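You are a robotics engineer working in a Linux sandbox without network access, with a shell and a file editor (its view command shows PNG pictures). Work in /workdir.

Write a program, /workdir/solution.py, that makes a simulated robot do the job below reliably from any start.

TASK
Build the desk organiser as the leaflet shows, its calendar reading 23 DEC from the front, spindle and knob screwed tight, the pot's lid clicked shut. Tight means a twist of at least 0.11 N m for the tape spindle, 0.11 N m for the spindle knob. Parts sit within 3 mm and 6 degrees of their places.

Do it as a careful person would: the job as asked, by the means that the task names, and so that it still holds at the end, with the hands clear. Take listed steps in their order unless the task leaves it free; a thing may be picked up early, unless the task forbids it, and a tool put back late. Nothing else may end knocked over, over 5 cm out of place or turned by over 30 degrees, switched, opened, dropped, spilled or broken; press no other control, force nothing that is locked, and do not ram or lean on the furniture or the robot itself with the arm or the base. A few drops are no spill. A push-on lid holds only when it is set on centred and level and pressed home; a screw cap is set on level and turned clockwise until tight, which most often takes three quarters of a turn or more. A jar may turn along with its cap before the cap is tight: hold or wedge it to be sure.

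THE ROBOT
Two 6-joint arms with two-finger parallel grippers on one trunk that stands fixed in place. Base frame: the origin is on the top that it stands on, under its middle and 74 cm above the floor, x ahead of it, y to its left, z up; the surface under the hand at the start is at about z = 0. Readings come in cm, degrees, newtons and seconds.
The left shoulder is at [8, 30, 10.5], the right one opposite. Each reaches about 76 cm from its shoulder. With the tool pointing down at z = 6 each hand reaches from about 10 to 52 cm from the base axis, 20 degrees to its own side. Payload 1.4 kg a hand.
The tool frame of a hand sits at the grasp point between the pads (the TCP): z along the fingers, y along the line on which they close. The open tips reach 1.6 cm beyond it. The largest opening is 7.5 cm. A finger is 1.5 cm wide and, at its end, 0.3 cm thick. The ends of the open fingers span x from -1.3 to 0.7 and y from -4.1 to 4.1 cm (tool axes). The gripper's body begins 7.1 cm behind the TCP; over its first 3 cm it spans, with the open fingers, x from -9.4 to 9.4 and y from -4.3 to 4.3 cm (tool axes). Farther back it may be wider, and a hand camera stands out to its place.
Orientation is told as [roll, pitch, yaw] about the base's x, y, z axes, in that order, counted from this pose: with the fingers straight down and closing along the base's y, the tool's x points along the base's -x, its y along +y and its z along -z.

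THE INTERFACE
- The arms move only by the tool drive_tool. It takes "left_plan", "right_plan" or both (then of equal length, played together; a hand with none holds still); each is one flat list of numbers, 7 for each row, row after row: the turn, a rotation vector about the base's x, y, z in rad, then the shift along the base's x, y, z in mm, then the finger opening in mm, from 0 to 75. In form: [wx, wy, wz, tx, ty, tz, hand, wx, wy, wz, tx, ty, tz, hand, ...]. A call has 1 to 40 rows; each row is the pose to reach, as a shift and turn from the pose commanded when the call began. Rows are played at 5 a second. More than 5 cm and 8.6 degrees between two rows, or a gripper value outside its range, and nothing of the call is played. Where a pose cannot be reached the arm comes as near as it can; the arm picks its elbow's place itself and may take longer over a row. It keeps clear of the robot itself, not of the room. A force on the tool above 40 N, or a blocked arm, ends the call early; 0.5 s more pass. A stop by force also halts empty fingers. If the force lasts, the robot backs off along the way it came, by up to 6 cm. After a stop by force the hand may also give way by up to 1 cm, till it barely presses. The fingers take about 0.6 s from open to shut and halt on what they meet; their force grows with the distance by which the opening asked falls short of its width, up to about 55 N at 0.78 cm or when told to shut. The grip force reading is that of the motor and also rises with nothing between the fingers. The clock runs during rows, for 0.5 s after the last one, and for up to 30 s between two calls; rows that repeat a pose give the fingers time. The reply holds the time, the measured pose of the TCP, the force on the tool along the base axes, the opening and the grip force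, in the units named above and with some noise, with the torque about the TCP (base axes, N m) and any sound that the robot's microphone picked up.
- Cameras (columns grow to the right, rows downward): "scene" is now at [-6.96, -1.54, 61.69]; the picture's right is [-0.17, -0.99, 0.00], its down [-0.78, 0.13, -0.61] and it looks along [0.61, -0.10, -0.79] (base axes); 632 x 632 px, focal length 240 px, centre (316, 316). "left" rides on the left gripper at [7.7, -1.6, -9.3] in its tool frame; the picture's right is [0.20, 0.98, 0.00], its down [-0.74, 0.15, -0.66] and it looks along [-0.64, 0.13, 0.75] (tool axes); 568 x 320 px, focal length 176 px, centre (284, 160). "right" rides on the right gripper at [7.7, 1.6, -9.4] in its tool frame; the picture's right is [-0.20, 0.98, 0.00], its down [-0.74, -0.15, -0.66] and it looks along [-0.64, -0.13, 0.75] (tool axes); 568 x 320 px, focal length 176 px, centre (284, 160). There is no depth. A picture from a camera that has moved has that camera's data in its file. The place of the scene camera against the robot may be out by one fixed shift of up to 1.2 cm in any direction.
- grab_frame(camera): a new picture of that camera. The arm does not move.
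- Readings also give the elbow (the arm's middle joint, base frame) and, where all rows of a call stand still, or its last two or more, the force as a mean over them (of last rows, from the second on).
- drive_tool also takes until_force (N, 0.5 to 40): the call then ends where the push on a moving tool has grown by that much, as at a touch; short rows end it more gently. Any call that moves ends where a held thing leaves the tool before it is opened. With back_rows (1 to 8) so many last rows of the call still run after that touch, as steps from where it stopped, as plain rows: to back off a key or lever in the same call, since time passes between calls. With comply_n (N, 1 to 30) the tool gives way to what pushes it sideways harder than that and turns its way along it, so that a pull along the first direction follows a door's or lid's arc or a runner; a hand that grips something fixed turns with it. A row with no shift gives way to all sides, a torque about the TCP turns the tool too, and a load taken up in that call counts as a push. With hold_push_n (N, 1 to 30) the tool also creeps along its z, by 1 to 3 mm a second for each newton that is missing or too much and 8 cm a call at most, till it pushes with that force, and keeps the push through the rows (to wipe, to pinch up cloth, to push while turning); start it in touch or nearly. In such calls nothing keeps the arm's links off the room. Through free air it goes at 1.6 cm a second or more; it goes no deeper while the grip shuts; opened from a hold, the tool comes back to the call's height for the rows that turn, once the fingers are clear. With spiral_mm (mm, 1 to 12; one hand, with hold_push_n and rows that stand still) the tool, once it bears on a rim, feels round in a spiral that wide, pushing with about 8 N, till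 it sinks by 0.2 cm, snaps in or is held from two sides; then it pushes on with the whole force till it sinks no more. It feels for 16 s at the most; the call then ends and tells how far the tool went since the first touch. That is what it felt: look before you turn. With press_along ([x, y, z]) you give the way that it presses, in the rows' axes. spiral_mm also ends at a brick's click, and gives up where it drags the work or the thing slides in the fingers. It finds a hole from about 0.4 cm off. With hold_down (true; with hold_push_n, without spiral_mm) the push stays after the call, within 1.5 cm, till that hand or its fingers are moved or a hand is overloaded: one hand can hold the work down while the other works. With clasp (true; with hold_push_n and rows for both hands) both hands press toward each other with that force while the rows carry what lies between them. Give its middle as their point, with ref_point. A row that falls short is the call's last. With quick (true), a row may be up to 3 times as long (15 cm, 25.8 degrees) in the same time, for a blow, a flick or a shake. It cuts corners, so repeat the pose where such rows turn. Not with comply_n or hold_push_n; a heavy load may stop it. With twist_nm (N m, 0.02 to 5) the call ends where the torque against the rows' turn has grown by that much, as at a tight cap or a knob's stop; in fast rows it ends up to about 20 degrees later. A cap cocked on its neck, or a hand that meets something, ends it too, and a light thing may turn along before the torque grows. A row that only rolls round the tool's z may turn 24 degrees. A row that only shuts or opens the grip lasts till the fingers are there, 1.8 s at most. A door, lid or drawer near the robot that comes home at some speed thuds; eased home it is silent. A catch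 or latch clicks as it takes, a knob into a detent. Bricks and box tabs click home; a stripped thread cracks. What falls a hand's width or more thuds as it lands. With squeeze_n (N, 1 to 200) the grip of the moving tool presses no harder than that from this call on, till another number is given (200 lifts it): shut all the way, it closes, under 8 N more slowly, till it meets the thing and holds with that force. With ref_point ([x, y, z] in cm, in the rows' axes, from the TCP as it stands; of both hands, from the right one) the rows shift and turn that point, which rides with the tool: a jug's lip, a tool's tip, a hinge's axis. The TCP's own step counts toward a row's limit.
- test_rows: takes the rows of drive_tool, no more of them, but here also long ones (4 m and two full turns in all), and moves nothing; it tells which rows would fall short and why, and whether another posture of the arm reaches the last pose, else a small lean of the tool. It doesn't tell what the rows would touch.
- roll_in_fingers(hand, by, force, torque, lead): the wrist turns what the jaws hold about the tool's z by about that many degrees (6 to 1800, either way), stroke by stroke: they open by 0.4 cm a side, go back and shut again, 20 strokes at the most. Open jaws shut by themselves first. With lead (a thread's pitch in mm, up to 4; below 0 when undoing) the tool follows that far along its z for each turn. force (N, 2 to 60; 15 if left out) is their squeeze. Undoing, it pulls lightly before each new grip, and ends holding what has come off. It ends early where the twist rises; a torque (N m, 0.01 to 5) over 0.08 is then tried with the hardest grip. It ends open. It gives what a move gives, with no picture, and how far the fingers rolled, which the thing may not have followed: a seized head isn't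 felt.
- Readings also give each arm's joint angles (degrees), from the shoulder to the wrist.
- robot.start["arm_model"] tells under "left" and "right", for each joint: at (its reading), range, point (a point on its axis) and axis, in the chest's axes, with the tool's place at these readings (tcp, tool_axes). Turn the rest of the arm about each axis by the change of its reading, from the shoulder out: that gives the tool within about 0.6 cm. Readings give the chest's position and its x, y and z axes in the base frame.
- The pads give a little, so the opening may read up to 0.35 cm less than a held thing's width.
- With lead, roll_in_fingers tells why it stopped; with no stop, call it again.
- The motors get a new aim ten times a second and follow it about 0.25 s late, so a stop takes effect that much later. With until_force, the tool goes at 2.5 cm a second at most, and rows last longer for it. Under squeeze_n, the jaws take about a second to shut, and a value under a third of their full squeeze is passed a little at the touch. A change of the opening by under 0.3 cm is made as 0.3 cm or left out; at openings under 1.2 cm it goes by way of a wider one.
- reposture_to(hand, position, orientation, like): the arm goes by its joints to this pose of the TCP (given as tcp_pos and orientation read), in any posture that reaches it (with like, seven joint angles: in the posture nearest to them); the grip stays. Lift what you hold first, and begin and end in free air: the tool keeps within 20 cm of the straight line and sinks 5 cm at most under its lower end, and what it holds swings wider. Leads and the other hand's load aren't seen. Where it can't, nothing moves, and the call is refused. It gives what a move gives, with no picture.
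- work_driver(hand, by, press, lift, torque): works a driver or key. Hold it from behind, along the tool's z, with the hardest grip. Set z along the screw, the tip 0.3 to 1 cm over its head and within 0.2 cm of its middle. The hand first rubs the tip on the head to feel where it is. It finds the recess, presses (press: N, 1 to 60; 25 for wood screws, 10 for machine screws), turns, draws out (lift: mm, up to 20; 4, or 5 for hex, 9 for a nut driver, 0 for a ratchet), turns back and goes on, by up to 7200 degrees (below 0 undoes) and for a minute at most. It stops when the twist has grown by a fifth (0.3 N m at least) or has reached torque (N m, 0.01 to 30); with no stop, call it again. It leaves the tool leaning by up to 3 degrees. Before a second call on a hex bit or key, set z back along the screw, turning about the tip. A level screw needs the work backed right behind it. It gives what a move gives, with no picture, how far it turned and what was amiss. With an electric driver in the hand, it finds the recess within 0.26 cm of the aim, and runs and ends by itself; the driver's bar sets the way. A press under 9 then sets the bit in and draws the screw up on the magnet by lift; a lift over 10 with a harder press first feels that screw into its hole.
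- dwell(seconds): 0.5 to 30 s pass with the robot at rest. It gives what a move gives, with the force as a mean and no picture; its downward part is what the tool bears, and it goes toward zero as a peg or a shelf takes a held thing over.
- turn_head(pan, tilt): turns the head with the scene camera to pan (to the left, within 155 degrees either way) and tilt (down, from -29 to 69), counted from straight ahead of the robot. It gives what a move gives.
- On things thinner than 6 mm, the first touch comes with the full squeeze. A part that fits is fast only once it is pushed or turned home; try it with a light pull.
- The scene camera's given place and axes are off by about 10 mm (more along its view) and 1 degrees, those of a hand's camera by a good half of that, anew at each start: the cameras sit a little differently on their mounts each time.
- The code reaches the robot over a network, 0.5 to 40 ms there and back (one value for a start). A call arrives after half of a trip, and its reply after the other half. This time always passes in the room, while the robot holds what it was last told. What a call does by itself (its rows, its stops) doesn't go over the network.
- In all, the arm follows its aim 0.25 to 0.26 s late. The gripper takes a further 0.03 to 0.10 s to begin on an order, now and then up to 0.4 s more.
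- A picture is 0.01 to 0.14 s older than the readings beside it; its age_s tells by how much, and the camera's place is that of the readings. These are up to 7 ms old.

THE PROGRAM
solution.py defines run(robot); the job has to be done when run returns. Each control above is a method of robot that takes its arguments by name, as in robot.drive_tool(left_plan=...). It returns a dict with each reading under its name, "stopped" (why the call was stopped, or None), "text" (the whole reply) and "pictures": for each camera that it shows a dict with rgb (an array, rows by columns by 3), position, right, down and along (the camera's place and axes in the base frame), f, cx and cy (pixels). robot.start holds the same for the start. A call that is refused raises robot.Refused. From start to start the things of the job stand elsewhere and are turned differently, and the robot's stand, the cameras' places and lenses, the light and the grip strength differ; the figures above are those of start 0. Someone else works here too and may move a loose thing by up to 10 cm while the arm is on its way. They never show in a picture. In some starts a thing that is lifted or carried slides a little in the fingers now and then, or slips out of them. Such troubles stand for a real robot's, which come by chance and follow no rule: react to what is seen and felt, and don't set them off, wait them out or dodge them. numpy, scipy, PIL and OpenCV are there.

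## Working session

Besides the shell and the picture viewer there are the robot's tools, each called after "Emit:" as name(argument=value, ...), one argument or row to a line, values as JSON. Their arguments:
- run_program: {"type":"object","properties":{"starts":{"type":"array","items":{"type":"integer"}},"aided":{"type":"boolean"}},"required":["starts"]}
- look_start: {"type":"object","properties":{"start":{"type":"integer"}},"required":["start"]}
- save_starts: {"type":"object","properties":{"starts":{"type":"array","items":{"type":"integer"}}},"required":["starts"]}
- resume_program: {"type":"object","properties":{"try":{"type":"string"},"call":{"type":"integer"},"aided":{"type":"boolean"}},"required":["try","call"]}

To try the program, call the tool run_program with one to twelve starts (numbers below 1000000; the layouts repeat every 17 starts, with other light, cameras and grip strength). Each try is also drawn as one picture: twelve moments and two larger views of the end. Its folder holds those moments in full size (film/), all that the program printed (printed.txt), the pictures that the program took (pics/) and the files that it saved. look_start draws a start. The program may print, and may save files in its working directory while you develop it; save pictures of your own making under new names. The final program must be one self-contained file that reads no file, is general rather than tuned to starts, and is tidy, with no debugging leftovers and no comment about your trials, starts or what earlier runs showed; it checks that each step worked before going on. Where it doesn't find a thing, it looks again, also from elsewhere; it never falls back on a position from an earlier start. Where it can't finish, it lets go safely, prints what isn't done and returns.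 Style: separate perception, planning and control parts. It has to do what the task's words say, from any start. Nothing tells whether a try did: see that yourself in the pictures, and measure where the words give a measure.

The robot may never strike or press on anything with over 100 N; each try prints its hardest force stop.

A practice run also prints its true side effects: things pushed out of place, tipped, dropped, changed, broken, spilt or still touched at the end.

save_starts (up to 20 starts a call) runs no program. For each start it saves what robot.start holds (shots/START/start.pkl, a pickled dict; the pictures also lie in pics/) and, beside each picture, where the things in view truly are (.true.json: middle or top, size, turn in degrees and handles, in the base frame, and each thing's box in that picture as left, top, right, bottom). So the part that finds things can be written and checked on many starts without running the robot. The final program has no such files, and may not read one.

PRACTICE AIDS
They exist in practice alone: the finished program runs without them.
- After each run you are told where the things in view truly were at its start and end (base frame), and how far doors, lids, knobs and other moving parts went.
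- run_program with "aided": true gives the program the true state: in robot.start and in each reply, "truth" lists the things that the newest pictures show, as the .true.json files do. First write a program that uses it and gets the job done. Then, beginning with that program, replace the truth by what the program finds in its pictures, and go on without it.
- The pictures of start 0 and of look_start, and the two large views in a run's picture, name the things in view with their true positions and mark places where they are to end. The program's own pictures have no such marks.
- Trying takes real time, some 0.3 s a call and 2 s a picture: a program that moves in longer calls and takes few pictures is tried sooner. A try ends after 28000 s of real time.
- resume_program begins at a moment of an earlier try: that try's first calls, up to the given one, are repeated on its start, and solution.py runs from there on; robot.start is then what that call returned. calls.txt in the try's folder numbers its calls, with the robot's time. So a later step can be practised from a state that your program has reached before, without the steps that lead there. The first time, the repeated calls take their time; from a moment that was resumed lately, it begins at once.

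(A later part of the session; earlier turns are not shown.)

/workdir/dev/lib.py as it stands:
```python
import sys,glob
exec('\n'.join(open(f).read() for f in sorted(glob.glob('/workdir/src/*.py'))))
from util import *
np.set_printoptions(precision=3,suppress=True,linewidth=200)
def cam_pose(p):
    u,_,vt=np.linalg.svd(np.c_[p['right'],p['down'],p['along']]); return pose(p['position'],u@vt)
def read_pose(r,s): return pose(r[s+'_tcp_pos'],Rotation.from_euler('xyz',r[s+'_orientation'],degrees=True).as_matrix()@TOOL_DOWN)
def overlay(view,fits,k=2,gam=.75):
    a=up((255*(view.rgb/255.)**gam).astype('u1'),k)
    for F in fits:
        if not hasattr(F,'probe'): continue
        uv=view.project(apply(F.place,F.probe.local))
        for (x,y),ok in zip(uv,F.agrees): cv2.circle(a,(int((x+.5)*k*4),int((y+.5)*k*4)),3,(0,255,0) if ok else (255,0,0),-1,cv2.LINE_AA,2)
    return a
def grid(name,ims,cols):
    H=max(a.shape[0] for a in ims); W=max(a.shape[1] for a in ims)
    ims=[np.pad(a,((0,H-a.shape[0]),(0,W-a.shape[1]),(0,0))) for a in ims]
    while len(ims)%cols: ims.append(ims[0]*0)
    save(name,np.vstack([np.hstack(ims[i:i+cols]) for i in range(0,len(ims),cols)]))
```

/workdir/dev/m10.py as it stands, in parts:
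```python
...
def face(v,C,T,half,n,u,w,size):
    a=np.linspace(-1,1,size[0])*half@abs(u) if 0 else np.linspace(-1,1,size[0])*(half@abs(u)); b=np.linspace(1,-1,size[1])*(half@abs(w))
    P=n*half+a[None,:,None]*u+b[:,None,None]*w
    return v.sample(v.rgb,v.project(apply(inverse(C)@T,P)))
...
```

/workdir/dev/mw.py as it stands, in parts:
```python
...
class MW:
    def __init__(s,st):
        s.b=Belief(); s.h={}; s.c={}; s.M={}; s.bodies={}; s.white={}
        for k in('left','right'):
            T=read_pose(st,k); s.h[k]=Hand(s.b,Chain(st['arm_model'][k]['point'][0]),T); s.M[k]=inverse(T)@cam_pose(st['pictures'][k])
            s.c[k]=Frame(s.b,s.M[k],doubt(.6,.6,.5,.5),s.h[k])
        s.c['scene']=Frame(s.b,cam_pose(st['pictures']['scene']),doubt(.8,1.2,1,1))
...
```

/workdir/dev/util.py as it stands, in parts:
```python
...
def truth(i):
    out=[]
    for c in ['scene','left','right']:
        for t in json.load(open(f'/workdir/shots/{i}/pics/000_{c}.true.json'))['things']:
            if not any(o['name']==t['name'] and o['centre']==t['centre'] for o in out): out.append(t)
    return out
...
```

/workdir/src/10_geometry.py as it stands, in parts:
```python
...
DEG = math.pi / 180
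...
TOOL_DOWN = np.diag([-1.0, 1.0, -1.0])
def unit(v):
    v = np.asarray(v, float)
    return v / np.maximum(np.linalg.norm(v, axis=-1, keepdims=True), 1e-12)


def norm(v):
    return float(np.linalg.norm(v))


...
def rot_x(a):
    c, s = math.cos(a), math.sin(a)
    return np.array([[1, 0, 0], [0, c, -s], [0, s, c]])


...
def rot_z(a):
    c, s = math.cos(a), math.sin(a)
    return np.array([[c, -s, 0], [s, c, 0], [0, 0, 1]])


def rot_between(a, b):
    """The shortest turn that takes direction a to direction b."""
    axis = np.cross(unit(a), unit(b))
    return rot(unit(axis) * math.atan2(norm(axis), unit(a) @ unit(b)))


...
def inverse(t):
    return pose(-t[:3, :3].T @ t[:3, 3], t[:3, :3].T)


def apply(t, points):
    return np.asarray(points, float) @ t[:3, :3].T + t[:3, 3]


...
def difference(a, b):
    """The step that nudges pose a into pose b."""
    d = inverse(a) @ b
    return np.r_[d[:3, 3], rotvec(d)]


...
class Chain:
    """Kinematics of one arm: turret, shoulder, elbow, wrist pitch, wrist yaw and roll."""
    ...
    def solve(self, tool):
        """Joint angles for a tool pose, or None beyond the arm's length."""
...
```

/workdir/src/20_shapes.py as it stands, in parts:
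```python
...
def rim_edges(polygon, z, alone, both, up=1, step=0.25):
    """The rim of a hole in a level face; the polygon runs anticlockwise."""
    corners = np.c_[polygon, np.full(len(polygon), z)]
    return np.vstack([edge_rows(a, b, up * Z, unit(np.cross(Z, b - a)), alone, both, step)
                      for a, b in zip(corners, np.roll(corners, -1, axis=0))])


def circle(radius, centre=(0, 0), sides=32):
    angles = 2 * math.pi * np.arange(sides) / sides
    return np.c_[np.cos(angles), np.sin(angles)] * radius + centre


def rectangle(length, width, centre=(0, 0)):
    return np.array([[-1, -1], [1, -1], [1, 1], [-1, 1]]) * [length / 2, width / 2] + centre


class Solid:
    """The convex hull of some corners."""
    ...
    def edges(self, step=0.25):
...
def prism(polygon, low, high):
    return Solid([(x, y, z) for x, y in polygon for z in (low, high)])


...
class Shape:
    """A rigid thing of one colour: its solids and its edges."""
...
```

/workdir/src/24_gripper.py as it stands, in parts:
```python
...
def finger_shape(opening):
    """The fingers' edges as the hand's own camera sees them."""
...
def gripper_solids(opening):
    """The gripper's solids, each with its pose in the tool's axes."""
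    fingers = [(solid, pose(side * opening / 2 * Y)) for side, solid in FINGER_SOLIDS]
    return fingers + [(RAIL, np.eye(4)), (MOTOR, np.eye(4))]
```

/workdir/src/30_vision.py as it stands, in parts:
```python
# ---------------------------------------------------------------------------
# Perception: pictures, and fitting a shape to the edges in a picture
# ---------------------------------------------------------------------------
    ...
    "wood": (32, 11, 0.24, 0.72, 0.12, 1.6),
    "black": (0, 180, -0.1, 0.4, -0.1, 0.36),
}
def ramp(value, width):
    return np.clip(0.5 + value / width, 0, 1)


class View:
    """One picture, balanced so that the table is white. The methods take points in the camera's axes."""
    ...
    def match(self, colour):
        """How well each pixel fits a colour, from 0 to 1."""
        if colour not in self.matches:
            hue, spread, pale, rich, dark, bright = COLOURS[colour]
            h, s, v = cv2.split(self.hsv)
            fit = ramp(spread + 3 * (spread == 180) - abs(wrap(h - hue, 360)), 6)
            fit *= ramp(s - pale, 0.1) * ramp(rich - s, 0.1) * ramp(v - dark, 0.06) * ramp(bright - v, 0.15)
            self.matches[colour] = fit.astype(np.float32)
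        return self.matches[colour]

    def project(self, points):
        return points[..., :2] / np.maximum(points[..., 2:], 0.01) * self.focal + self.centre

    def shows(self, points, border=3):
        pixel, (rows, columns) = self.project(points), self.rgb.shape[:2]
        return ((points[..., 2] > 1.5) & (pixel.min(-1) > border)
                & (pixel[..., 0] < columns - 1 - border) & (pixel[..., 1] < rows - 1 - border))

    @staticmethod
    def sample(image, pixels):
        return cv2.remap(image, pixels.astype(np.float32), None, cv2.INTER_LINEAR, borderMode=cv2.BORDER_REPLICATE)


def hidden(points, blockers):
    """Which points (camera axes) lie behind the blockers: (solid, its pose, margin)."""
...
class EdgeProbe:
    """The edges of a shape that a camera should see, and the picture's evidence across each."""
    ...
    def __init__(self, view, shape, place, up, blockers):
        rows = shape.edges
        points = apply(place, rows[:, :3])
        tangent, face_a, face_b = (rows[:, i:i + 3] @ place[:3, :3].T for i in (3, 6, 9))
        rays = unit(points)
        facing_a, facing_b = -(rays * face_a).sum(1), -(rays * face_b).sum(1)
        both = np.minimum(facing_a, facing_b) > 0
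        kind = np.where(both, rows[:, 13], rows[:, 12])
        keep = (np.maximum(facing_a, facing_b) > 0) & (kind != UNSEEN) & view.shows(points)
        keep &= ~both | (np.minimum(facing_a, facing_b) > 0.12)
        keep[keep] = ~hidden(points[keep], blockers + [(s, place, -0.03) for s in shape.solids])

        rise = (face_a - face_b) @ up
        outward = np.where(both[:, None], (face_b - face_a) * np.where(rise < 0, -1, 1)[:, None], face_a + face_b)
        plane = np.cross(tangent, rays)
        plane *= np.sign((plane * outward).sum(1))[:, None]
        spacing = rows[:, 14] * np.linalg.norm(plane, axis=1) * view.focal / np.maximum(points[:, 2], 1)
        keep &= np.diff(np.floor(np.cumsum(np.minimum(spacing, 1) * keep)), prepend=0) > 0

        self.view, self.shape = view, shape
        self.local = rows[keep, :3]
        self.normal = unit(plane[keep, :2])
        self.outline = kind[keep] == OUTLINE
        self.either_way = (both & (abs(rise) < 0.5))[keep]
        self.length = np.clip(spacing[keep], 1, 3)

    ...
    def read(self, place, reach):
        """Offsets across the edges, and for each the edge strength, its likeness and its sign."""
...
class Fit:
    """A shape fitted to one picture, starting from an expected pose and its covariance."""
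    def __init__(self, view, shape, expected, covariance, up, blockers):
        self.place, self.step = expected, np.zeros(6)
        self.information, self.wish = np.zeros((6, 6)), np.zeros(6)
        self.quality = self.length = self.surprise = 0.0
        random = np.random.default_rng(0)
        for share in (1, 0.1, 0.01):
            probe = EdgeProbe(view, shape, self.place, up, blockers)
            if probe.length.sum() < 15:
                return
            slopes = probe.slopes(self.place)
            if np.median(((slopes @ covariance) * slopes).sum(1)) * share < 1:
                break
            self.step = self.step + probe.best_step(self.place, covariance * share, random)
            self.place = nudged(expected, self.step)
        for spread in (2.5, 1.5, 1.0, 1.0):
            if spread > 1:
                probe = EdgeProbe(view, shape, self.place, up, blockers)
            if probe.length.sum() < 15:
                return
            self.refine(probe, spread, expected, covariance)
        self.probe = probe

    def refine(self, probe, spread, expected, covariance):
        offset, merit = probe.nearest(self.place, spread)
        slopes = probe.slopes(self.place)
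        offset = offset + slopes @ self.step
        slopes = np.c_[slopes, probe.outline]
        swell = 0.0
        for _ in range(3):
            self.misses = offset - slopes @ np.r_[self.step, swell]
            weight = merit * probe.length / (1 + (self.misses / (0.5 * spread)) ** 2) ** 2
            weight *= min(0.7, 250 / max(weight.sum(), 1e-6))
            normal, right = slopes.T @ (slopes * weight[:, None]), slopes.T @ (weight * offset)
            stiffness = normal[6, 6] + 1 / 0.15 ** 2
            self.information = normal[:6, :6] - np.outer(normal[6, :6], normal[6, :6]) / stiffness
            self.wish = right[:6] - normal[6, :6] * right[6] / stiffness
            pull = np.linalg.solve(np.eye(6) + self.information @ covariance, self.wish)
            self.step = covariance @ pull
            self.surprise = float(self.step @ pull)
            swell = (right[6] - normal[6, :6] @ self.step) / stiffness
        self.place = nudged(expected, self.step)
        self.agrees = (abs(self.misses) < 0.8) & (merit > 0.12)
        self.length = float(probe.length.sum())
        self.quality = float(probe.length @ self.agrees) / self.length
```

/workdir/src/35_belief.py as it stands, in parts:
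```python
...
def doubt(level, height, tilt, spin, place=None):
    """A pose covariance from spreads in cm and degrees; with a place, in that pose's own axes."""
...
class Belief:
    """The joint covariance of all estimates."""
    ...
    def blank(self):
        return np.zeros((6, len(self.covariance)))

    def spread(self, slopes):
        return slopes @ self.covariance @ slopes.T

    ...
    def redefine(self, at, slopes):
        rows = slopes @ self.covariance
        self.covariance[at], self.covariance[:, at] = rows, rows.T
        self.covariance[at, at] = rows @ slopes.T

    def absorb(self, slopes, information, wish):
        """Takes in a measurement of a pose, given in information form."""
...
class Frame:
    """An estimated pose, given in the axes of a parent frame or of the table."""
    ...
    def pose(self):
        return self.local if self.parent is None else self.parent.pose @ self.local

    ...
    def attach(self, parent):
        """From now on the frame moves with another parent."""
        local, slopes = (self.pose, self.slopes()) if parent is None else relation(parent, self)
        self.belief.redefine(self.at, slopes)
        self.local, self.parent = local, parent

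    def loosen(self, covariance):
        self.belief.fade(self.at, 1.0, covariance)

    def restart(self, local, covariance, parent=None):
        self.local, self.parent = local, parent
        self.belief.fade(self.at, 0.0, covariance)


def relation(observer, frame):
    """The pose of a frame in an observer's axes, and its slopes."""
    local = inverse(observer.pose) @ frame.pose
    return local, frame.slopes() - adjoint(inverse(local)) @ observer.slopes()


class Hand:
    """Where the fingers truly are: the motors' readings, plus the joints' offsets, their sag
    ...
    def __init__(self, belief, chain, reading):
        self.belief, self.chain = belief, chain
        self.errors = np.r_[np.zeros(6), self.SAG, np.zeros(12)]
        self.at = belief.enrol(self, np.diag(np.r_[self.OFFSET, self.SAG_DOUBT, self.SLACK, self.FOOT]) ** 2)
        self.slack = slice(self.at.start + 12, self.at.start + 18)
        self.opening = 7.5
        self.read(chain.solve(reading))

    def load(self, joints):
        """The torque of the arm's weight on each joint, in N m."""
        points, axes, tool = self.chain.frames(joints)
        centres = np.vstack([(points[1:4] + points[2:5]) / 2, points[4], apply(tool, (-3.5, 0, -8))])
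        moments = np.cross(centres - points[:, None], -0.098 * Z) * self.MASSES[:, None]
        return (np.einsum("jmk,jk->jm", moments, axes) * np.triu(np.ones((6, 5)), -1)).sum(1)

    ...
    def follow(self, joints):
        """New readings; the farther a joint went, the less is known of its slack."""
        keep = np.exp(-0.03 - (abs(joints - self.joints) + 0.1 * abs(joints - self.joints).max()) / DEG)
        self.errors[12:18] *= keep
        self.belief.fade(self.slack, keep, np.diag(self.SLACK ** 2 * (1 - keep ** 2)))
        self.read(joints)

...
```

View /workdir/v/a.png

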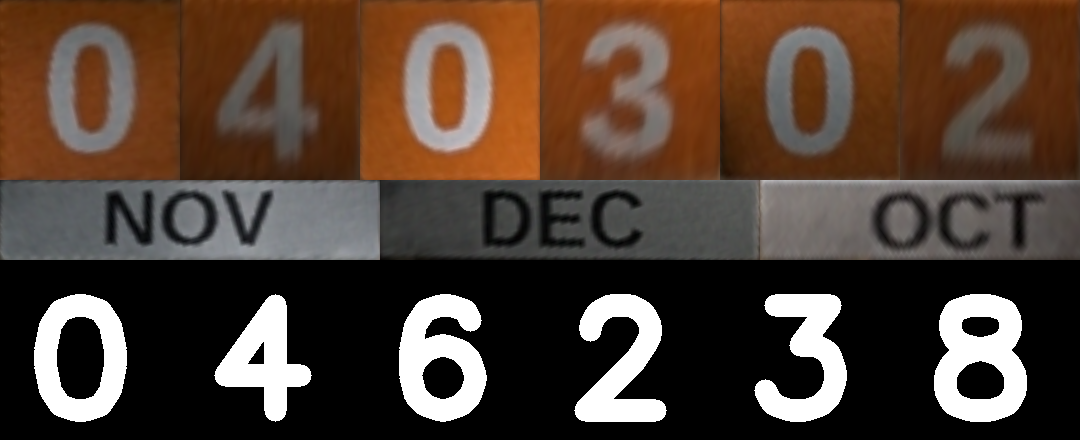

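```bash
cd /workdir; cat > src/25_kit.py <<'E'
# ---------------------------------------------------------------------------
# The kit. The base's x runs to the right and its y to the back; a part's origin is its middle.
# ---------------------------------------------------------------------------

BASE_TOP, WELL_FLOOR, SLOT_FLOOR = 1.8, 1.2, 0.6
STUD, STUD_LENGTH, SPINDLE_LENGTH = (12.7, -3.6), 0.8, 4.8
SLOTS = [(-10.5, y) for y in (4.8, 1.6, -1.6, -4.8)]
CUP_WELLS = [(x, 3.8) for x in (-1.5, 4.7, 10.9)]
CUBE_WELLS = [(-2.8, -1.8), (1.2, -1.8)]
BAR_WELL, POT_WELL = (-0.8, -5.4), (6.6, -3.6)
RACK_SLOTS = [(x, 6.5) for x in (-8.4, -2.8, 2.8, 8.4)]
RACK_SLOT_FLOOR = 0.4

UPRIGHT, LYING, OVERTURNED = np.eye(3), rot_x(90 * DEG), rot_x(180 * DEG)
QUARTER_TURNS = sorted(Rotation.create_group("O").as_matrix().round(), key=lambda turn: -np.trace(turn))
# The outward, rightward and upward directions of a block's faces.
FACES = {"front": (-Y, X, Z), "right": (X, Y, Z), "back": (Y, -X, Z), "left": (-X, -Y, Z),
         "top": (Z, X, Y), "bottom": (-Z, X, -Y)}
PRINT_GRAIN = 0.1


def lettering(text, width, height, ink=1):
    """A print, as brightness over a square of 8 cm."""
    sheet = np.zeros((200, 500), np.uint8)
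    cv2.putText(sheet, text, (30, 150), cv2.FONT_HERSHEY_SIMPLEX, 5, 255, 22)
    x, y, columns, rows = cv2.boundingRect(sheet)
    half = round(width / PRINT_GRAIN / 2), round(height / PRINT_GRAIN / 2)
    letters = cv2.resize(sheet[y:y + rows, x:x + columns], (2 * half[0], 2 * half[1]), interpolation=cv2.INTER_AREA)
    return ink * ndimage.gaussian_filter(np.pad(letters / 255, [(40 - half[1],), (40 - half[0],)]), 1.0)


def mouth(radius):
    """How a vessel's open end looks: a bright rim round a shaded inside."""
    return ndimage.gaussian_filter(1.0 * (np.hypot(*(np.mgrid[:80, :80] - 39.5)) * PRINT_GRAIN > radius), 1.0)


class Kind:
    """One piece of the kit: its shape, how it can lie, and where it belongs on the base.

    rests are the attitudes in which it can lie, turns those that leave its outline as it is,
    and prints what tells the turns apart. key is the solid and colour by which it is sought."""

    def __init__(self, name, shape, seat=None, rests=(UPRIGHT,), turns=(UPRIGHT,), prints=None,
                 width=None, key=None, period=180):
        self.name, self.shape, self.rests, self.turns, self.prints = name, shape, rests, turns, prints or {}
        self.seat = None if seat is None else pose((*seat[0], seat[1] - shape.corners[:, 2].min()))
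        self.round, self.width, self.period = width is not None, width, period
        self.key_corners, self.key_colour = key or (shape.corners, shape.colour)


def base_kind():
    marks = [rim_edges(rectangle(9.12, 0.72, at), BASE_TOP, SHADE, SHADE) for at in SLOTS]
    wells = [circle(2.46, at, 48) for at in CUP_WELLS] + [rectangle(3.72, 3.72, at) for at in CUBE_WELLS]
    wells += [rectangle(7.72, 1.72, BAR_WELL), circle(2.26, POT_WELL, 48)]
    marks += [rim_edges(well, BASE_TOP, UNSEEN, SHADE) for well in wells]
    stud = prism(circle(0.3, STUD, 8), BASE_TOP, BASE_TOP + STUD_LENGTH)
    return Kind("base", Shape("wood", [prism(rectangle(32, 14), 0, BASE_TOP)], marks, [stud]), period=360)


def board_kind(name, height, extras=()):
    return Kind(name, Shape("wood", [prism(rectangle(23, 25), 0, height)], plain=extras, step=0.4))


def leaflet_kind():
    def card(low, high, margin):
        return [(s * math.sin(30 * DEG) + back, side * (21 - margin), s * math.cos(30 * DEG))
                for s in (low, high) for side in (1, -1) for back in (0, 0.1)]
    strut = Solid(card(0.2, 20, 1) + [(19, 20, 0), (19, -20, 0)])
    return Kind("leaflet", Shape("white", [Solid(card(0, 30, 0))], plain=[strut], step=0.5),
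                key=(np.array(card(0.8, 29, 1.2)), "print"))


def vessel_kind(name, colour, radius, height, at):
    shape = Shape(colour, [prism(circle(radius), -height / 2, height / 2)],
                  [rim_edges(circle(radius - 0.25), height / 2, SHADE, SHADE)])
    return Kind(name, shape, (at, WELL_FLOOR), (UPRIGHT, LYING), (UPRIGHT, OVERTURNED),
                {"top": mouth(radius - 0.25)}, 2 * radius)


def roll_kind(colour, level):
    cores = [rim_edges(circle(1.5), up * 0.75, OUTLINE, OUTLINE, up) for up in (1, -1)]
    shape = Shape(colour, [prism(circle(2.3), -0.75, 0.75)], cores)
    return Kind(f"{colour} roll", shape, (STUD, BASE_TOP + 1.5 * level), (UPRIGHT, LYING), width=4.6)


def divider_kind(colour, height, at):
    arc = np.linspace(0, math.pi / 2, 7)
    half = [(4.5, -height / 2)] + [(2.5 + 2 * math.cos(a), height / 2 - 2 + 2 * math.sin(a)) for a in arc]
    shape = Shape(colour, [Solid([(side * x, y, z) for x, z in half for side in (1, -1) for y in (0.3, -0.3)])])
    return Kind(f"{colour} divider", shape, (at, SLOT_FLOOR), (LYING,), period=360)


def block_kind(name, colour, size, seat, prints, period):
    half = np.array(size) / 2
    turns = [turn for turn in QUARTER_TURNS if np.allclose(abs(turn @ half), half)]
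    return Kind(name, Shape(colour, [box(-half, half)]), seat, turns=turns, prints=prints, period=period)


def cube_kind(colour, digits, at):
    prints = {face: lettering(digit, 1.8, 2.6) for face, digit in zip(FACES, digits)}
    return block_kind(f"{colour} cube", colour, (3.6, 3.6, 3.6), (at, WELL_FLOOR + 0.1), prints, 90)


def bar_kind():
    months = {"front": "DEC", "top": "NOV", "back": "OCT"}
    prints = {face: lettering(month, 3.3, 1.15, -1) for face, month in months.items()}
    return block_kind("month bar", "white", (7.6, 1.6, 1.6), (BAR_WELL, WELL_FLOOR), prints, 180)


def spindle_kind():
    top = SPINDLE_LENGTH / 2
    stud = prism(circle(0.3, sides=8), top, top + STUD_LENGTH)
    return Kind("spindle", Shape("wood", [prism(circle(1.3), -top, top)], plain=[stud]), (STUD, BASE_TOP),
                (UPRIGHT, LYING), width=2.6, key=(stud.corners, "metal"), period=360)


def knob_kind():
    shape = Shape("brown", [prism(circle(1.68), -0.71, 0.71)])
    return Kind("knob", shape, (STUD, BASE_TOP + SPINDLE_LENGTH), width=3.36)


def lid_kind():
    disc, grip = prism(circle(2.22), -0.62, -0.23), prism(circle(0.78), -0.23, 1.15)
    shape = Shape("brown", [disc, grip], plain=[prism(circle(1.9, sides=16), -1.15, -0.62)])
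    return Kind("lid", shape, (POT_WELL, WELL_FLOOR + 3.1 - 0.5), width=1.6)


FIXTURES = [base_kind(), board_kind("tray", 0.8),
            board_kind("rack", 1.6, [box((-9.8, -9.2, 1.6), (-6.2, -3.8, 2.3))]), leaflet_kind()]
# The parts, in the order of the leaflet's steps.
PARTS = [
    spindle_kind(),
    roll_kind("pink", 0), roll_kind("green", 1), roll_kind("blue", 2),
    knob_kind(),
    divider_kind("teal", 9.5, SLOTS[0]), divider_kind("orange", 8.0, SLOTS[1]),
    divider_kind("yellow", 6.5, SLOTS[2]), divider_kind("white", 5.0, SLOTS[3]),
    cube_kind("teal", "286701", CUBE_WELLS[0]), cube_kind("orange", "352401", CUBE_WELLS[1]),
    bar_kind(),
    vessel_kind("pot", "white", 2.19, 3.1, POT_WELL),
    lid_kind(),
    vessel_kind("teal cup", "teal", 2.4, 9.0, CUP_WELLS[0]),
    vessel_kind("orange cup", "orange", 2.4, 7.5, CUP_WELLS[1]),
    vessel_kind("yellow cup", "yellow", 2.4, 6.0, CUP_WELLS[2]),
]
E
python3 - <<'E'
s=open('/workdir/src/30_vision.py').read()
s=s.replace('''    "black": (0''','''    "metal": (0, 180, -0.1, 0.24, 0.1, 2.0),
    "black": (0''')
s=s.replace('''        if colour not in self.matches:
            hue''','''        if colour == "print" and colour not in self.matches:
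            grey = self.balanced.mean(2)
            busy = cv2.GaussianBlur(abs(grey - cv2.medianBlur(grey, 5)) / (grey + 0.3), (0, 0), 2)
            self.matches[colour] = ramp(busy - 0.012, 0.012)
        if colour not in self.matches:
            hue''')
s=s.replace("np.maximum(points[..., 2:], 0.01)","np.maximum(points[..., 2:], 0.5)")
s=s.replace('''    @staticmethod
    def sample(image, pixels):''','''    def hull(self, points):
        """The outline of some points, in sixteenths of a pixel."""
        return cv2.convexHull(np.rint(16 * self.project(points)).astype(np.int32))

    def fill(self, colour, corners, covered):
        """How well a colour fills the outline of some corners and is absent round it."""
        hull = self.hull(corners)
        x, y, columns, rows = np.array(cv2.boundingRect(hull)) // 16
        ring = max(2, min(columns, rows) // 6)
        low = np.maximum((x - ring, y - ring), 0)
        window = np.s_[low[1]:max(y + rows + ring + 2, 0), low[0]:max(x + columns + ring + 2, 0)]
        free, match = ~covered[window], self.match(colour)[window]
        if not free.any():
            return 0.0
        marks = np.zeros(free.shape, np.uint8)
        cv2.polylines(marks, [hull - 16 * low], True, 1, 2 * int(ring), shift=4)
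        cv2.fillConvexPoly(marks, hull - 16 * low, 2, shift=4)
        inside, around = match[free & (marks == 2)], match[free & (marks == 1)]
        area = cv2.contourArea(hull) / 256 + 1
        return (inside.sum() / (0.6 * len(inside) + 0.4 * area)
                - 0.8 * around.sum() / (len(around) + 1) * min(1, len(inside) / area))

    @staticmethod
    def sample(image, pixels):''')
open('/workdir/src/30_vision.py','w').write(s)
E
cat > src/40_world.py <<'E'
# ---------------------------------------------------------------------------
# Perception: finding the things and keeping track of them
# ---------------------------------------------------------------------------

SIDES = ("left", "right")
WORK_AREA = ((8, 58), (-72, 46))
LINKS = [prism(circle(5.0, sides=8), -4, length + 4) for length in (10.7, 26.4, 25.2, 7.4)]
POST = prism(circle(6.5, sides=8), 0, 70)


def tool_reading(reply, side):
    turn = Rotation.from_euler("xyz", reply[f"{side}_orientation"], degrees=True).as_matrix()
    return pose(reply[f"{side}_tcp_pos"], turn @ TOOL_DOWN)


def camera_reading(picture):
    left, _, right = np.linalg.svd(np.c_[picture["right"], picture["down"], picture["along"]])
    return pose(picture["position"], left @ right)


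def grid_points(xs, ys, step):
    return np.mgrid[xs[0]:xs[1]:step, ys[0]:ys[1]:step].reshape(2, -1).T


class Thing(Frame):
    """A piece of the kit in the world. It has a pose only while it is known."""

    def __init__(self, belief, kind):
        super().__init__(belief, np.eye(4), np.zeros((6, 6)))
        self.kind, self.name, self.shape = kind, kind.name, kind.shape
        self.fixture = kind.seat is None
        self.known = self.seated = False
        self.misses = 0
        self.seen = -1
        self.turn, self.votes = 0, np.zeros(len(kind.turns))

    def found(self, place, covariance):
        self.restart(place, covariance)
        self.known, self.seated, self.misses = True, False, 0
        self.turn, self.votes = 0, -0.2 * np.array([turn[2, 2] < 0.5 for turn in self.kind.turns])

    def lose(self):
        self.attach(None)
        self.known = self.seated = False

    def placed_solids(self):
        place = self.pose
        return [(solid, place) for solid in self.shape.solids]

    @property
    def legible(self):
        """Whether it is settled which way round the thing lies."""
        return len(self.votes) == 1 or np.diff(np.sort(self.votes))[-1] > 0.35

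    def read_prints(self, view, place, blockers):
        """Lets each face in view vote on which way round the thing lies."""
        kind, half = self.kind, self.shape.size / 2
        first = place @ pose(rotation=kind.turns[self.turn].T)
        for name, (normal, right, up) in FACES.items():
            sizes = abs(right) @ half - 0.1, abs(up) @ half - 0.1
            across, along = np.mgrid[-sizes[0]:sizes[0]:0.15, -sizes[1]:sizes[1]:0.15].reshape(2, -1, 1)
            local = normal * half + across * right + along * up
            if kind.round:
                local = local[np.hypot(local[:, 0], local[:, 1]) < half[0] - 0.05]
            points = apply(first, local)
            if not len(points) or not view.shows(points).all():
                continue
            sharpness = -unit(points.mean(0)) @ first[:3, :3] @ normal * view.focal / points[:, 2].mean()
            clear = ~hidden(points, blockers)
            if sharpness < 2 or clear.mean() < 0.8:
                continue
            seen = view.sample(view.balanced, view.project(points[None, clear]))[0].mean(1)
            self.votes += min(1, (sharpness / 6) ** 2) * np.array(
                [self.likeness(seen, local[clear] @ turn, normal @ turn) for turn in kind.turns])
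        best = int(self.votes.argmax())
        if best != self.turn:
            change = kind.turns[self.turn].T @ kind.turns[best]
            slopes = self.belief.blank()
            slopes[:, self.at] = np.kron(np.eye(2), change.T)
            self.belief.redefine(self.at, slopes)
            self.local, self.turn = self.local @ pose(rotation=change), best

    def likeness(self, seen, local, normal):
        name, (_, right, up) = max(FACES.items(), key=lambda face: face[1][0] @ normal)
        if name not in self.kind.prints:
            return 0.3
        at = 39.5 + np.array([-local @ up, local @ right]) / PRINT_GRAIN
        expected = ndimage.map_coordinates(self.kind.prints[name], at, order=1)
        seen, expected = seen - seen.mean(), expected - expected.mean()
        return max(0.0, seen @ expected / (norm(expected) * norm(seen) + 1e-9))


class World:
    """What is known of the hands, the cameras and the things on the table."""

    def __init__(self, start):
        self.belief = Belief()
        self.hands, self.mounts, self.cameras, self.whites = {}, {}, {}, {}
        for side in SIDES:
            reading = tool_reading(start, side)
            self.hands[side] = Hand(self.belief, Chain(start["arm_model"][side]["point"][0]), reading)
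            self.mounts[side] = inverse(reading) @ camera_reading(start["pictures"][side])
            self.cameras[side] = Frame(self.belief, self.mounts[side], doubt(0.6, 0.6, 0.5, 0.5), self.hands[side])
        self.cameras["scene"] = Frame(self.belief, camera_reading(start["pictures"]["scene"]), doubt(0.8, 1.3, 1, 1))
        self.things = {kind.name: Thing(self.belief, kind) for kind in FIXTURES + PARTS}
        self.base = self.things["base"]
        self.looks = 0

    def known(self):
        return [thing for thing in self.things.values() if thing.known]

    def missing(self):
        return [thing for thing in self.things.values() if not thing.known]

    def arm_solids(self, side):
        hand = self.hands[side]
        links = [(link, pose(start, rot_between(Z, end - start)))
                 for link, start, end in zip(LINKS, hand.points, hand.points[1:])]
        return links + [(solid, hand.pose @ place) for solid, place in gripper_solids(hand.opening)]

    def floor(self, points):
        """The height of the table or board under each of some points."""
        heights = np.zeros(len(points))
        for thing in self.known():
            if thing.fixture and thing.name != "leaflet":
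                local = apply(inverse(thing.pose), np.c_[points[:, :2], heights * 0])
                for solid in thing.shape.solids:
                    inside = (abs(local - solid.centre) < np.ptp(solid.corners, axis=0) / 2)[:, :2].all(1)
                    heights[inside] = np.maximum(heights[inside], solid.corners[:, 2].max())
        return heights

    def resting_doubt(self, thing, place, level, spin):
        """The covariance of a thing at rest; across a board's edge it may lean."""
        if thing.fixture:
            return doubt(level, 0.01, 0.5 if thing.name == "leaflet" else 0.02, spin, place)
        corners = apply(place, thing.shape.corners)
        around = corners + 0.8 * unit((corners - place[:3, 3]) * [1, 1, 0])
        floors = self.floor(np.vstack([around, place[:3, 3]]))
        flat = abs(floors - corners[:, 2].min()).max() < 0.15
        covariance = doubt(level, 0.06 if flat else 0.4, 1.0 if flat else 9.0, spin, place)
        if thing.kind.round:
            covariance[5], covariance[:, 5] = 0, 0
        return covariance

    # Tracking

    def see(self, camera, picture):
        """Takes in one picture."""
        view = View(camera, picture, self.whites.get(camera))
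        self.whites[camera] = view.white
        self.looks += 1
        if camera in SIDES:
            hand = self.hands[camera]
            hand.follow(hand.chain.solve(camera_reading(picture) @ inverse(self.mounts[camera])))
            if hand.opening > 3.5 and hand.finger_fits < 8 and all(t.parent is not hand for t in self.known()):
                fit = self.fit(view, hand, finger_shape(hand.opening), [])
                if fit.quality > 0.8:
                    self.accept(view, hand, fit, 0.04, 0.1)
                    hand.finger_fits += 1
        for thing in sorted(self.known(), key=lambda t: (t is not self.base, not t.fixture, -t.seen)):
            self.track(view, thing)
        return view

    def blockers(self, view, thing):
        back = inverse(self.cameras[view.camera].pose)
        rows = [(solid, back @ place, 0.15) for side in SIDES for solid, place in self.arm_solids(side)]
        for other in self.known():
            if other is not thing:
                margin = -0.1 if other.fixture or other.seated else 0.05
                rows += [(solid, back @ place, margin) for solid, place in other.placed_solids()]
        return rows

    def fit(self, view, frame, shape, blockers, extra=0.0):
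        camera = self.cameras[view.camera]
        expected, slopes = relation(camera, frame)
        covariance = self.belief.spread(slopes) + extra + doubt(0.02, 0.02, 0.05, 0.05)
        return Fit(view, shape, expected, covariance, camera.pose[2, :3], blockers)

    def accept(self, view, frame, fit, shift_error, turn_error):
        """Takes in a fit, allowing for errors that its edges share."""
        _, slopes = relation(self.cameras[view.camera], frame)
        trust = np.linalg.inv(np.eye(6) + fit.information @ doubt(shift_error, shift_error, turn_error, turn_error))
        self.belief.absorb(slopes, trust @ fit.information, trust @ fit.wish)

    def confirm(self, view, thing, fit, blockers):
        error = norm(fit.place[:3, 3]) * (0.0006 if thing is self.base else 0.0012)
        error *= 4 if thing.name == "leaflet" else 1
        self.accept(view, thing, fit, error, error / thing.shape.radius / DEG * 1.5)
        thing.seen, thing.misses = self.looks, 0
        if thing.kind.prints and not thing.seated:
            thing.read_prints(view, fit.place, blockers)

    def track(self, view, thing):
        """Follows a thing that should be in view; one that is plainly not there is lost."""
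        place = inverse(self.cameras[view.camera].pose) @ thing.pose
        if not view.shows(apply(place, thing.shape.edges[::8, :3])).any():
            return
        blockers = self.blockers(view, thing)
        fit = self.fit(view, thing, thing.shape, blockers)
        if fit.length < 40:
            return
        if fit.quality > 0.72:
            self.confirm(view, thing, fit, blockers)
        elif fit.share > 0.3:
            self.retrieve(view, thing, fit, blockers)

    def retrieve(self, view, thing, failed, blockers):
        """Tries whether a thing has only shifted a little."""
        if thing.fixture:
            shift = doubt(0.6, 0.05, 0.1, 2, thing.pose)
        else:
            shift = doubt(0.5, 0.4, 7, 0 if thing.kind.round else 8)
        fit = self.fit(view, thing, thing.shape, blockers, shift)
        if fit.quality > max(0.8, failed.quality + 0.15) and fit.share > 0.3:
            thing.loosen(shift)
            self.confirm(view, thing, fit, blockers)
        elif max(fit.quality, failed.quality) < 0.55 and failed.share > 0.5 and not isinstance(thing.parent, Hand):
            thing.misses += 2 if failed.length > 120 else 1
            if thing.misses >= (4 if thing.fixture or thing.seated else 2):
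                thing.lose()

    # Searching

    def search(self, view, things=None):
        """Looks in one picture for the things that are missing, the large ones first."""
        for thing in sorted(things or self.missing(), key=lambda t: (not t.fixture, t is not self.base, -t.shape.radius)):
            if thing.fixture or all(other.known for other in self.things.values() if other.fixture):
                self.find(view, thing)

    def cover(self, view, thing):
        """The pixels that something known already explains."""
        back = inverse(self.cameras[view.camera].pose)
        solids = self.arm_solids("left") + self.arm_solids("right")
        for other in self.known():
            if thing.fixture or not other.fixture or other.name == "leaflet":
                solids += other.placed_solids()
        mask = np.zeros(view.rgb.shape[:2], np.uint8)
        for solid, place in solids:
            corners = apply(back @ place, solid.corners)
            if (corners[:, 2] > 1).mean() > 0.6:
                cv2.fillConvexPoly(mask, view.hull(corners), 1, shift=4)
        return mask > 0

    def attitudes(self, thing):
        """The places to try for a thing: rotations, each with its positions."""
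        kind = thing.kind
        if thing.fixture:
            half = {"tray": (-72, -10), "rack": (5, 46)}.get(thing.name, (-35, 20))
            spots = grid_points((38, 62) if thing.name == "leaflet" else (15, 48), half, 1.5)
            yaws = np.arange(-174, 181, 6) if thing is self.base else np.arange(-30, 31, 6)
            return [(rot_z(yaw * DEG), np.c_[spots, np.zeros(len(spots))]) for yaw in yaws]
        spots = grid_points(*WORK_AREA, 0.4 if kind.key_colour == "metal" else 0.8)
        floors, rows = self.floor(spots), []
        for rest in kind.rests:
            places = np.c_[spots, floors - (thing.shape.corners @ rest[2]).min()]
            yaws = [0] if kind.round and rest is UPRIGHT else np.arange(0, kind.period, 15)
            rows += [(rot_z(yaw * DEG) @ rest, places) for yaw in yaws]
        if "divider" in thing.name:
            rack = self.things["rack"].pose
            slots = [(*at, RACK_SLOT_FLOOR + thing.shape.size[2] / 2) for at in RACK_SLOTS]
            rows.append((rack[:3, :3] @ rot_z(-90 * DEG), apply(rack, slots)))
        return rows

    def candidates(self, view, thing):
        """The few poses at which the thing's colour best fills its outline."""
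        kind, back = thing.kind, inverse(self.cameras[view.camera].pose)
        covered = self.cover(view, thing)
        signs = (view.match(kind.key_colour) * ~covered).astype(np.float32)
        middle = kind.key_corners.mean(0)
        inner = middle + (kind.key_corners[np.linspace(0, len(kind.key_corners) - 1, 8).astype(int)] - middle) * 0.7
        outer = middle + (inner - middle) * 2.2
        rough = []
        for rotation, places in self.attitudes(thing):
            places = places[view.shows(apply(back, places + rotation @ middle))]
            for chunk in np.array_split(places, len(places) // 30000 + 1) if len(places) else ():
                inside, outside = (view.sample(signs, view.project(apply(back, chunk[:, None] + points @ rotation.T)))
                                   for points in (inner, outer))
                scores = inside.mean(1) - 0.7 * outside.mean(1)
                rough += [(scores[i], pose(chunk[i], rotation)) for i in np.argsort(-scores)[:60] if scores[i] > 0.15]
        rough = [place for _, place in sorted(rough, key=lambda row: -row[0])[:400]]
        fills = [view.fill(kind.key_colour, apply(back @ place, kind.key_corners), covered) for place in rough]
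        chosen = []
        for index in np.argsort(fills)[::-1]:
            gaps = [abs(difference(rough[index], other)) for other in chosen]
            if fills[index] > 0.25 and len(chosen) < 5 and all(norm(g[:3]) > 2 or norm(g[3:]) > 0.5 for g in gaps):
                chosen.append(rough[index])
        return chosen, covered

    def find(self, view, thing):
        places, covered = self.candidates(view, thing)
        blockers, best = self.blockers(view, thing), None
        for place in places:
            covariance = self.resting_doubt(thing, place, 1.2 if thing.fixture else 0.6, 4 if thing.fixture else 9)
            thing.restart(place, covariance)
            fit = self.fit(view, thing, thing.shape, blockers)
            fill = view.fill(thing.kind.key_colour, apply(fit.place, thing.kind.key_corners), covered)
            merit = fit.quality + 0.5 * fill
            if fit.quality > 0.7 and fit.share > 0.4 and fill > 0.3 and (best is None or merit > best[0]):
                best = merit, place, covariance, fit
        if best:
            thing.found(best[1], best[2])
            self.confirm(view, thing, best[3], blockers)
E
python3 - <<'E'
s=open('/workdir/src/30_vision.py').read()
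s=s.replace('''        keep = (np.maximum(facing_a, facing_b) > 0) & (kind != UNSEEN) & view.shows(points)
        keep &= ~both | (np.minimum(facing_a, facing_b) > 0.12)
        keep[keep] = ~hidden(points[keep], blockers + [(s, place, -0.03) for s in shape.solids])
''','''        keep = (np.maximum(facing_a, facing_b) > 0) & (kind != UNSEEN)
        keep &= ~both | (np.minimum(facing_a, facing_b) > 0.12)
        facing = max(rows[keep, 14].sum(), 1e-6)
        keep &= view.shows(points)
        keep[keep] = ~hidden(points[keep], blockers + [(s, place, -0.03) for s in shape.solids])
        self.share = rows[keep, 14].sum() / facing
''')
s=s.replace("self.quality = self.length = self.surprise = 0.0","self.quality = self.length = self.share = self.surprise = 0.0")
s=s.replace("        self.length = float(probe.length.sum())\n","        self.length, self.share = float(probe.length.sum()), probe.share\n")
open('/workdir/src/30_vision.py','w').write(s)
s=open('/workdir/src/35_belief.py').read()
s=s.replace("        self.opening = 7.5\n","        self.opening, self.finger_fits = WIDEST, 0\n")
open('/workdir/src/35_belief.py','w').write(s)
E
cd dev; cat > t1.py <<'E'
from lib import *
import time
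NAME={'organiser base':'base','month bar':'month bar','clip pot':'pot','clip pot lid':'lid','tape spindle':'spindle'}
def compare(w,tr):
    o=[]
    for t in w.things.values():
        if not t.known: o.append(t.name+':MISSING'); continue
        key={'base':'base','divider':'divider','cup':'cup','cube':'cube','bar':'bar','pot':'clip pot','roll':'roll','lid':'lid','spindle':'spindle'}.get(t.name.split()[-1])
        c=[x for x in tr if key and x['name'].endswith(key)]
        if not c: continue
        b=w.base.pose; tb=tr[0]; G=pose(tb['centre'][:2]+[0],rot_z(tb['yaw']*DEG))@inverse(b)
        d=min(norm((apply(G,t.pose[:3,3])-x['centre'])[:2]) for x in c)
        if d>.7: o.append('%s:%.1f%s'%(t.name,d,t.pose[:3,3].round(1)))
        if not t.legible and 'cube' in t.name+'' or (not t.legible and 'bar' in t.name): o.append(t.name+':illegible')
    return ' '.join(o)
def show(w,v,k=2):
    a=up((255*(v.rgb/255.)**.75).astype('u1'),k); C=w.cameras[v.camera].pose
    for t in w.known():
        Zp=inverse(C)@t.pose; pr=EdgeProbe(v,t.shape,Zp,C[2,:3],w.blockers(v,t))
        for x,y in v.project(apply(Zp,pr.local)): cv2.circle(a,(int((x+.5)*k*4),int((y+.5)*k*4)),3,(0,255,0) if t.seen==w.looks else (255,0,0),-1,cv2.LINE_AA,2)
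    return a
if __name__=='__main__':
  ims=[]
  for i in map(int,sys.argv[1:]):
    st=start(i); w=World(st); log=pickle.load(open(f'../runs/005_start{i}/log.pkl','rb')); tr=truth(i); t0=time.time()
    for e in log:
        if e['pic'] is not None and e['tag']=='park': w.see(e['side'],e['pic'])
    v=w.see('scene',[e['scene'] for e in log if 'scene' in e][0]); w.search(v); print(i,'scene %.1fs'%(time.time()-t0),compare(w,tr))
    a=show(w,v,2.5); c=(v.project(apply(inverse(w.cameras['scene'].pose),[35,-12,0]))*2.5).astype(int); ims.append(a[max(c[1]-330,0):c[1]+200,max(c[0]-600,0):c[0]+500])
    for e in log:
        for s in SIDES: w.hands[s].follow(w.hands[s].chain.solve(read_pose(e['r'],s)))
        if e['tag']=='s': v=w.see(e['side'],e['pic']); w.search(v)
    print('   all %.1fs'%(time.time()-t0),compare(w,tr))
  grid('a',ims,2)
E
OMP_NUM_THREADS=1 python3 t1.py 1 3 4 5
```

```text
1 scene 6.8s spindle:MISSING green roll:MISSING knob:MISSING orange divider:MISSING white divider:MISSING teal cube:illegible orange cube:19.2[42.2 34.4  3.3] orange cube:illegible month bar:illegible orange cup:MISSING
   all 15.6s spindle:MISSING white divider:97.8[ 41.2 -66.8   0.2] orange cube:19.2[42.2 34.4  3.3] orange cube:illegible
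3 scene 6.5s pink roll:MISSING orange divider:MISSING white divider:MISSING teal cube:illegible orange cube:MISSING month bar:illegible orange cup:MISSING
   all 14.3s orange divider:MISSING white divider:MISSING teal cube:illegible orange cube:MISSING
4 scene 6.1s spindle:MISSING pink roll:MISSING green roll:MISSING blue roll:MISSING knob:MISSING teal divider:MISSING orange divider:2.8[40.6 32.2  2.3] white divider:MISSING teal cube:illegible orange cube:MISSING month bar:illegible teal cup:MISSING orange cup:1.4[ 42.3 -52.9   3.4]
   all 18.6s orange divider:2.7[40.5 32.6  2.4] white divider:97.9[ 29.5 -67.9   0.2] orange cube:illegible orange cup:MISSING
5 scene 6.4s pink roll:MISSING green roll:MISSING blue roll:MISSING knob:MISSING orange divider:MISSING white divider:MISSING teal cube:illegible orange cube:MISSING month bar:illegible teal cup:MISSING orange cup:1.0[ 39.8 -55.1   3.7]
   all 17.2s white divider:MISSING orange cube:illegible
```

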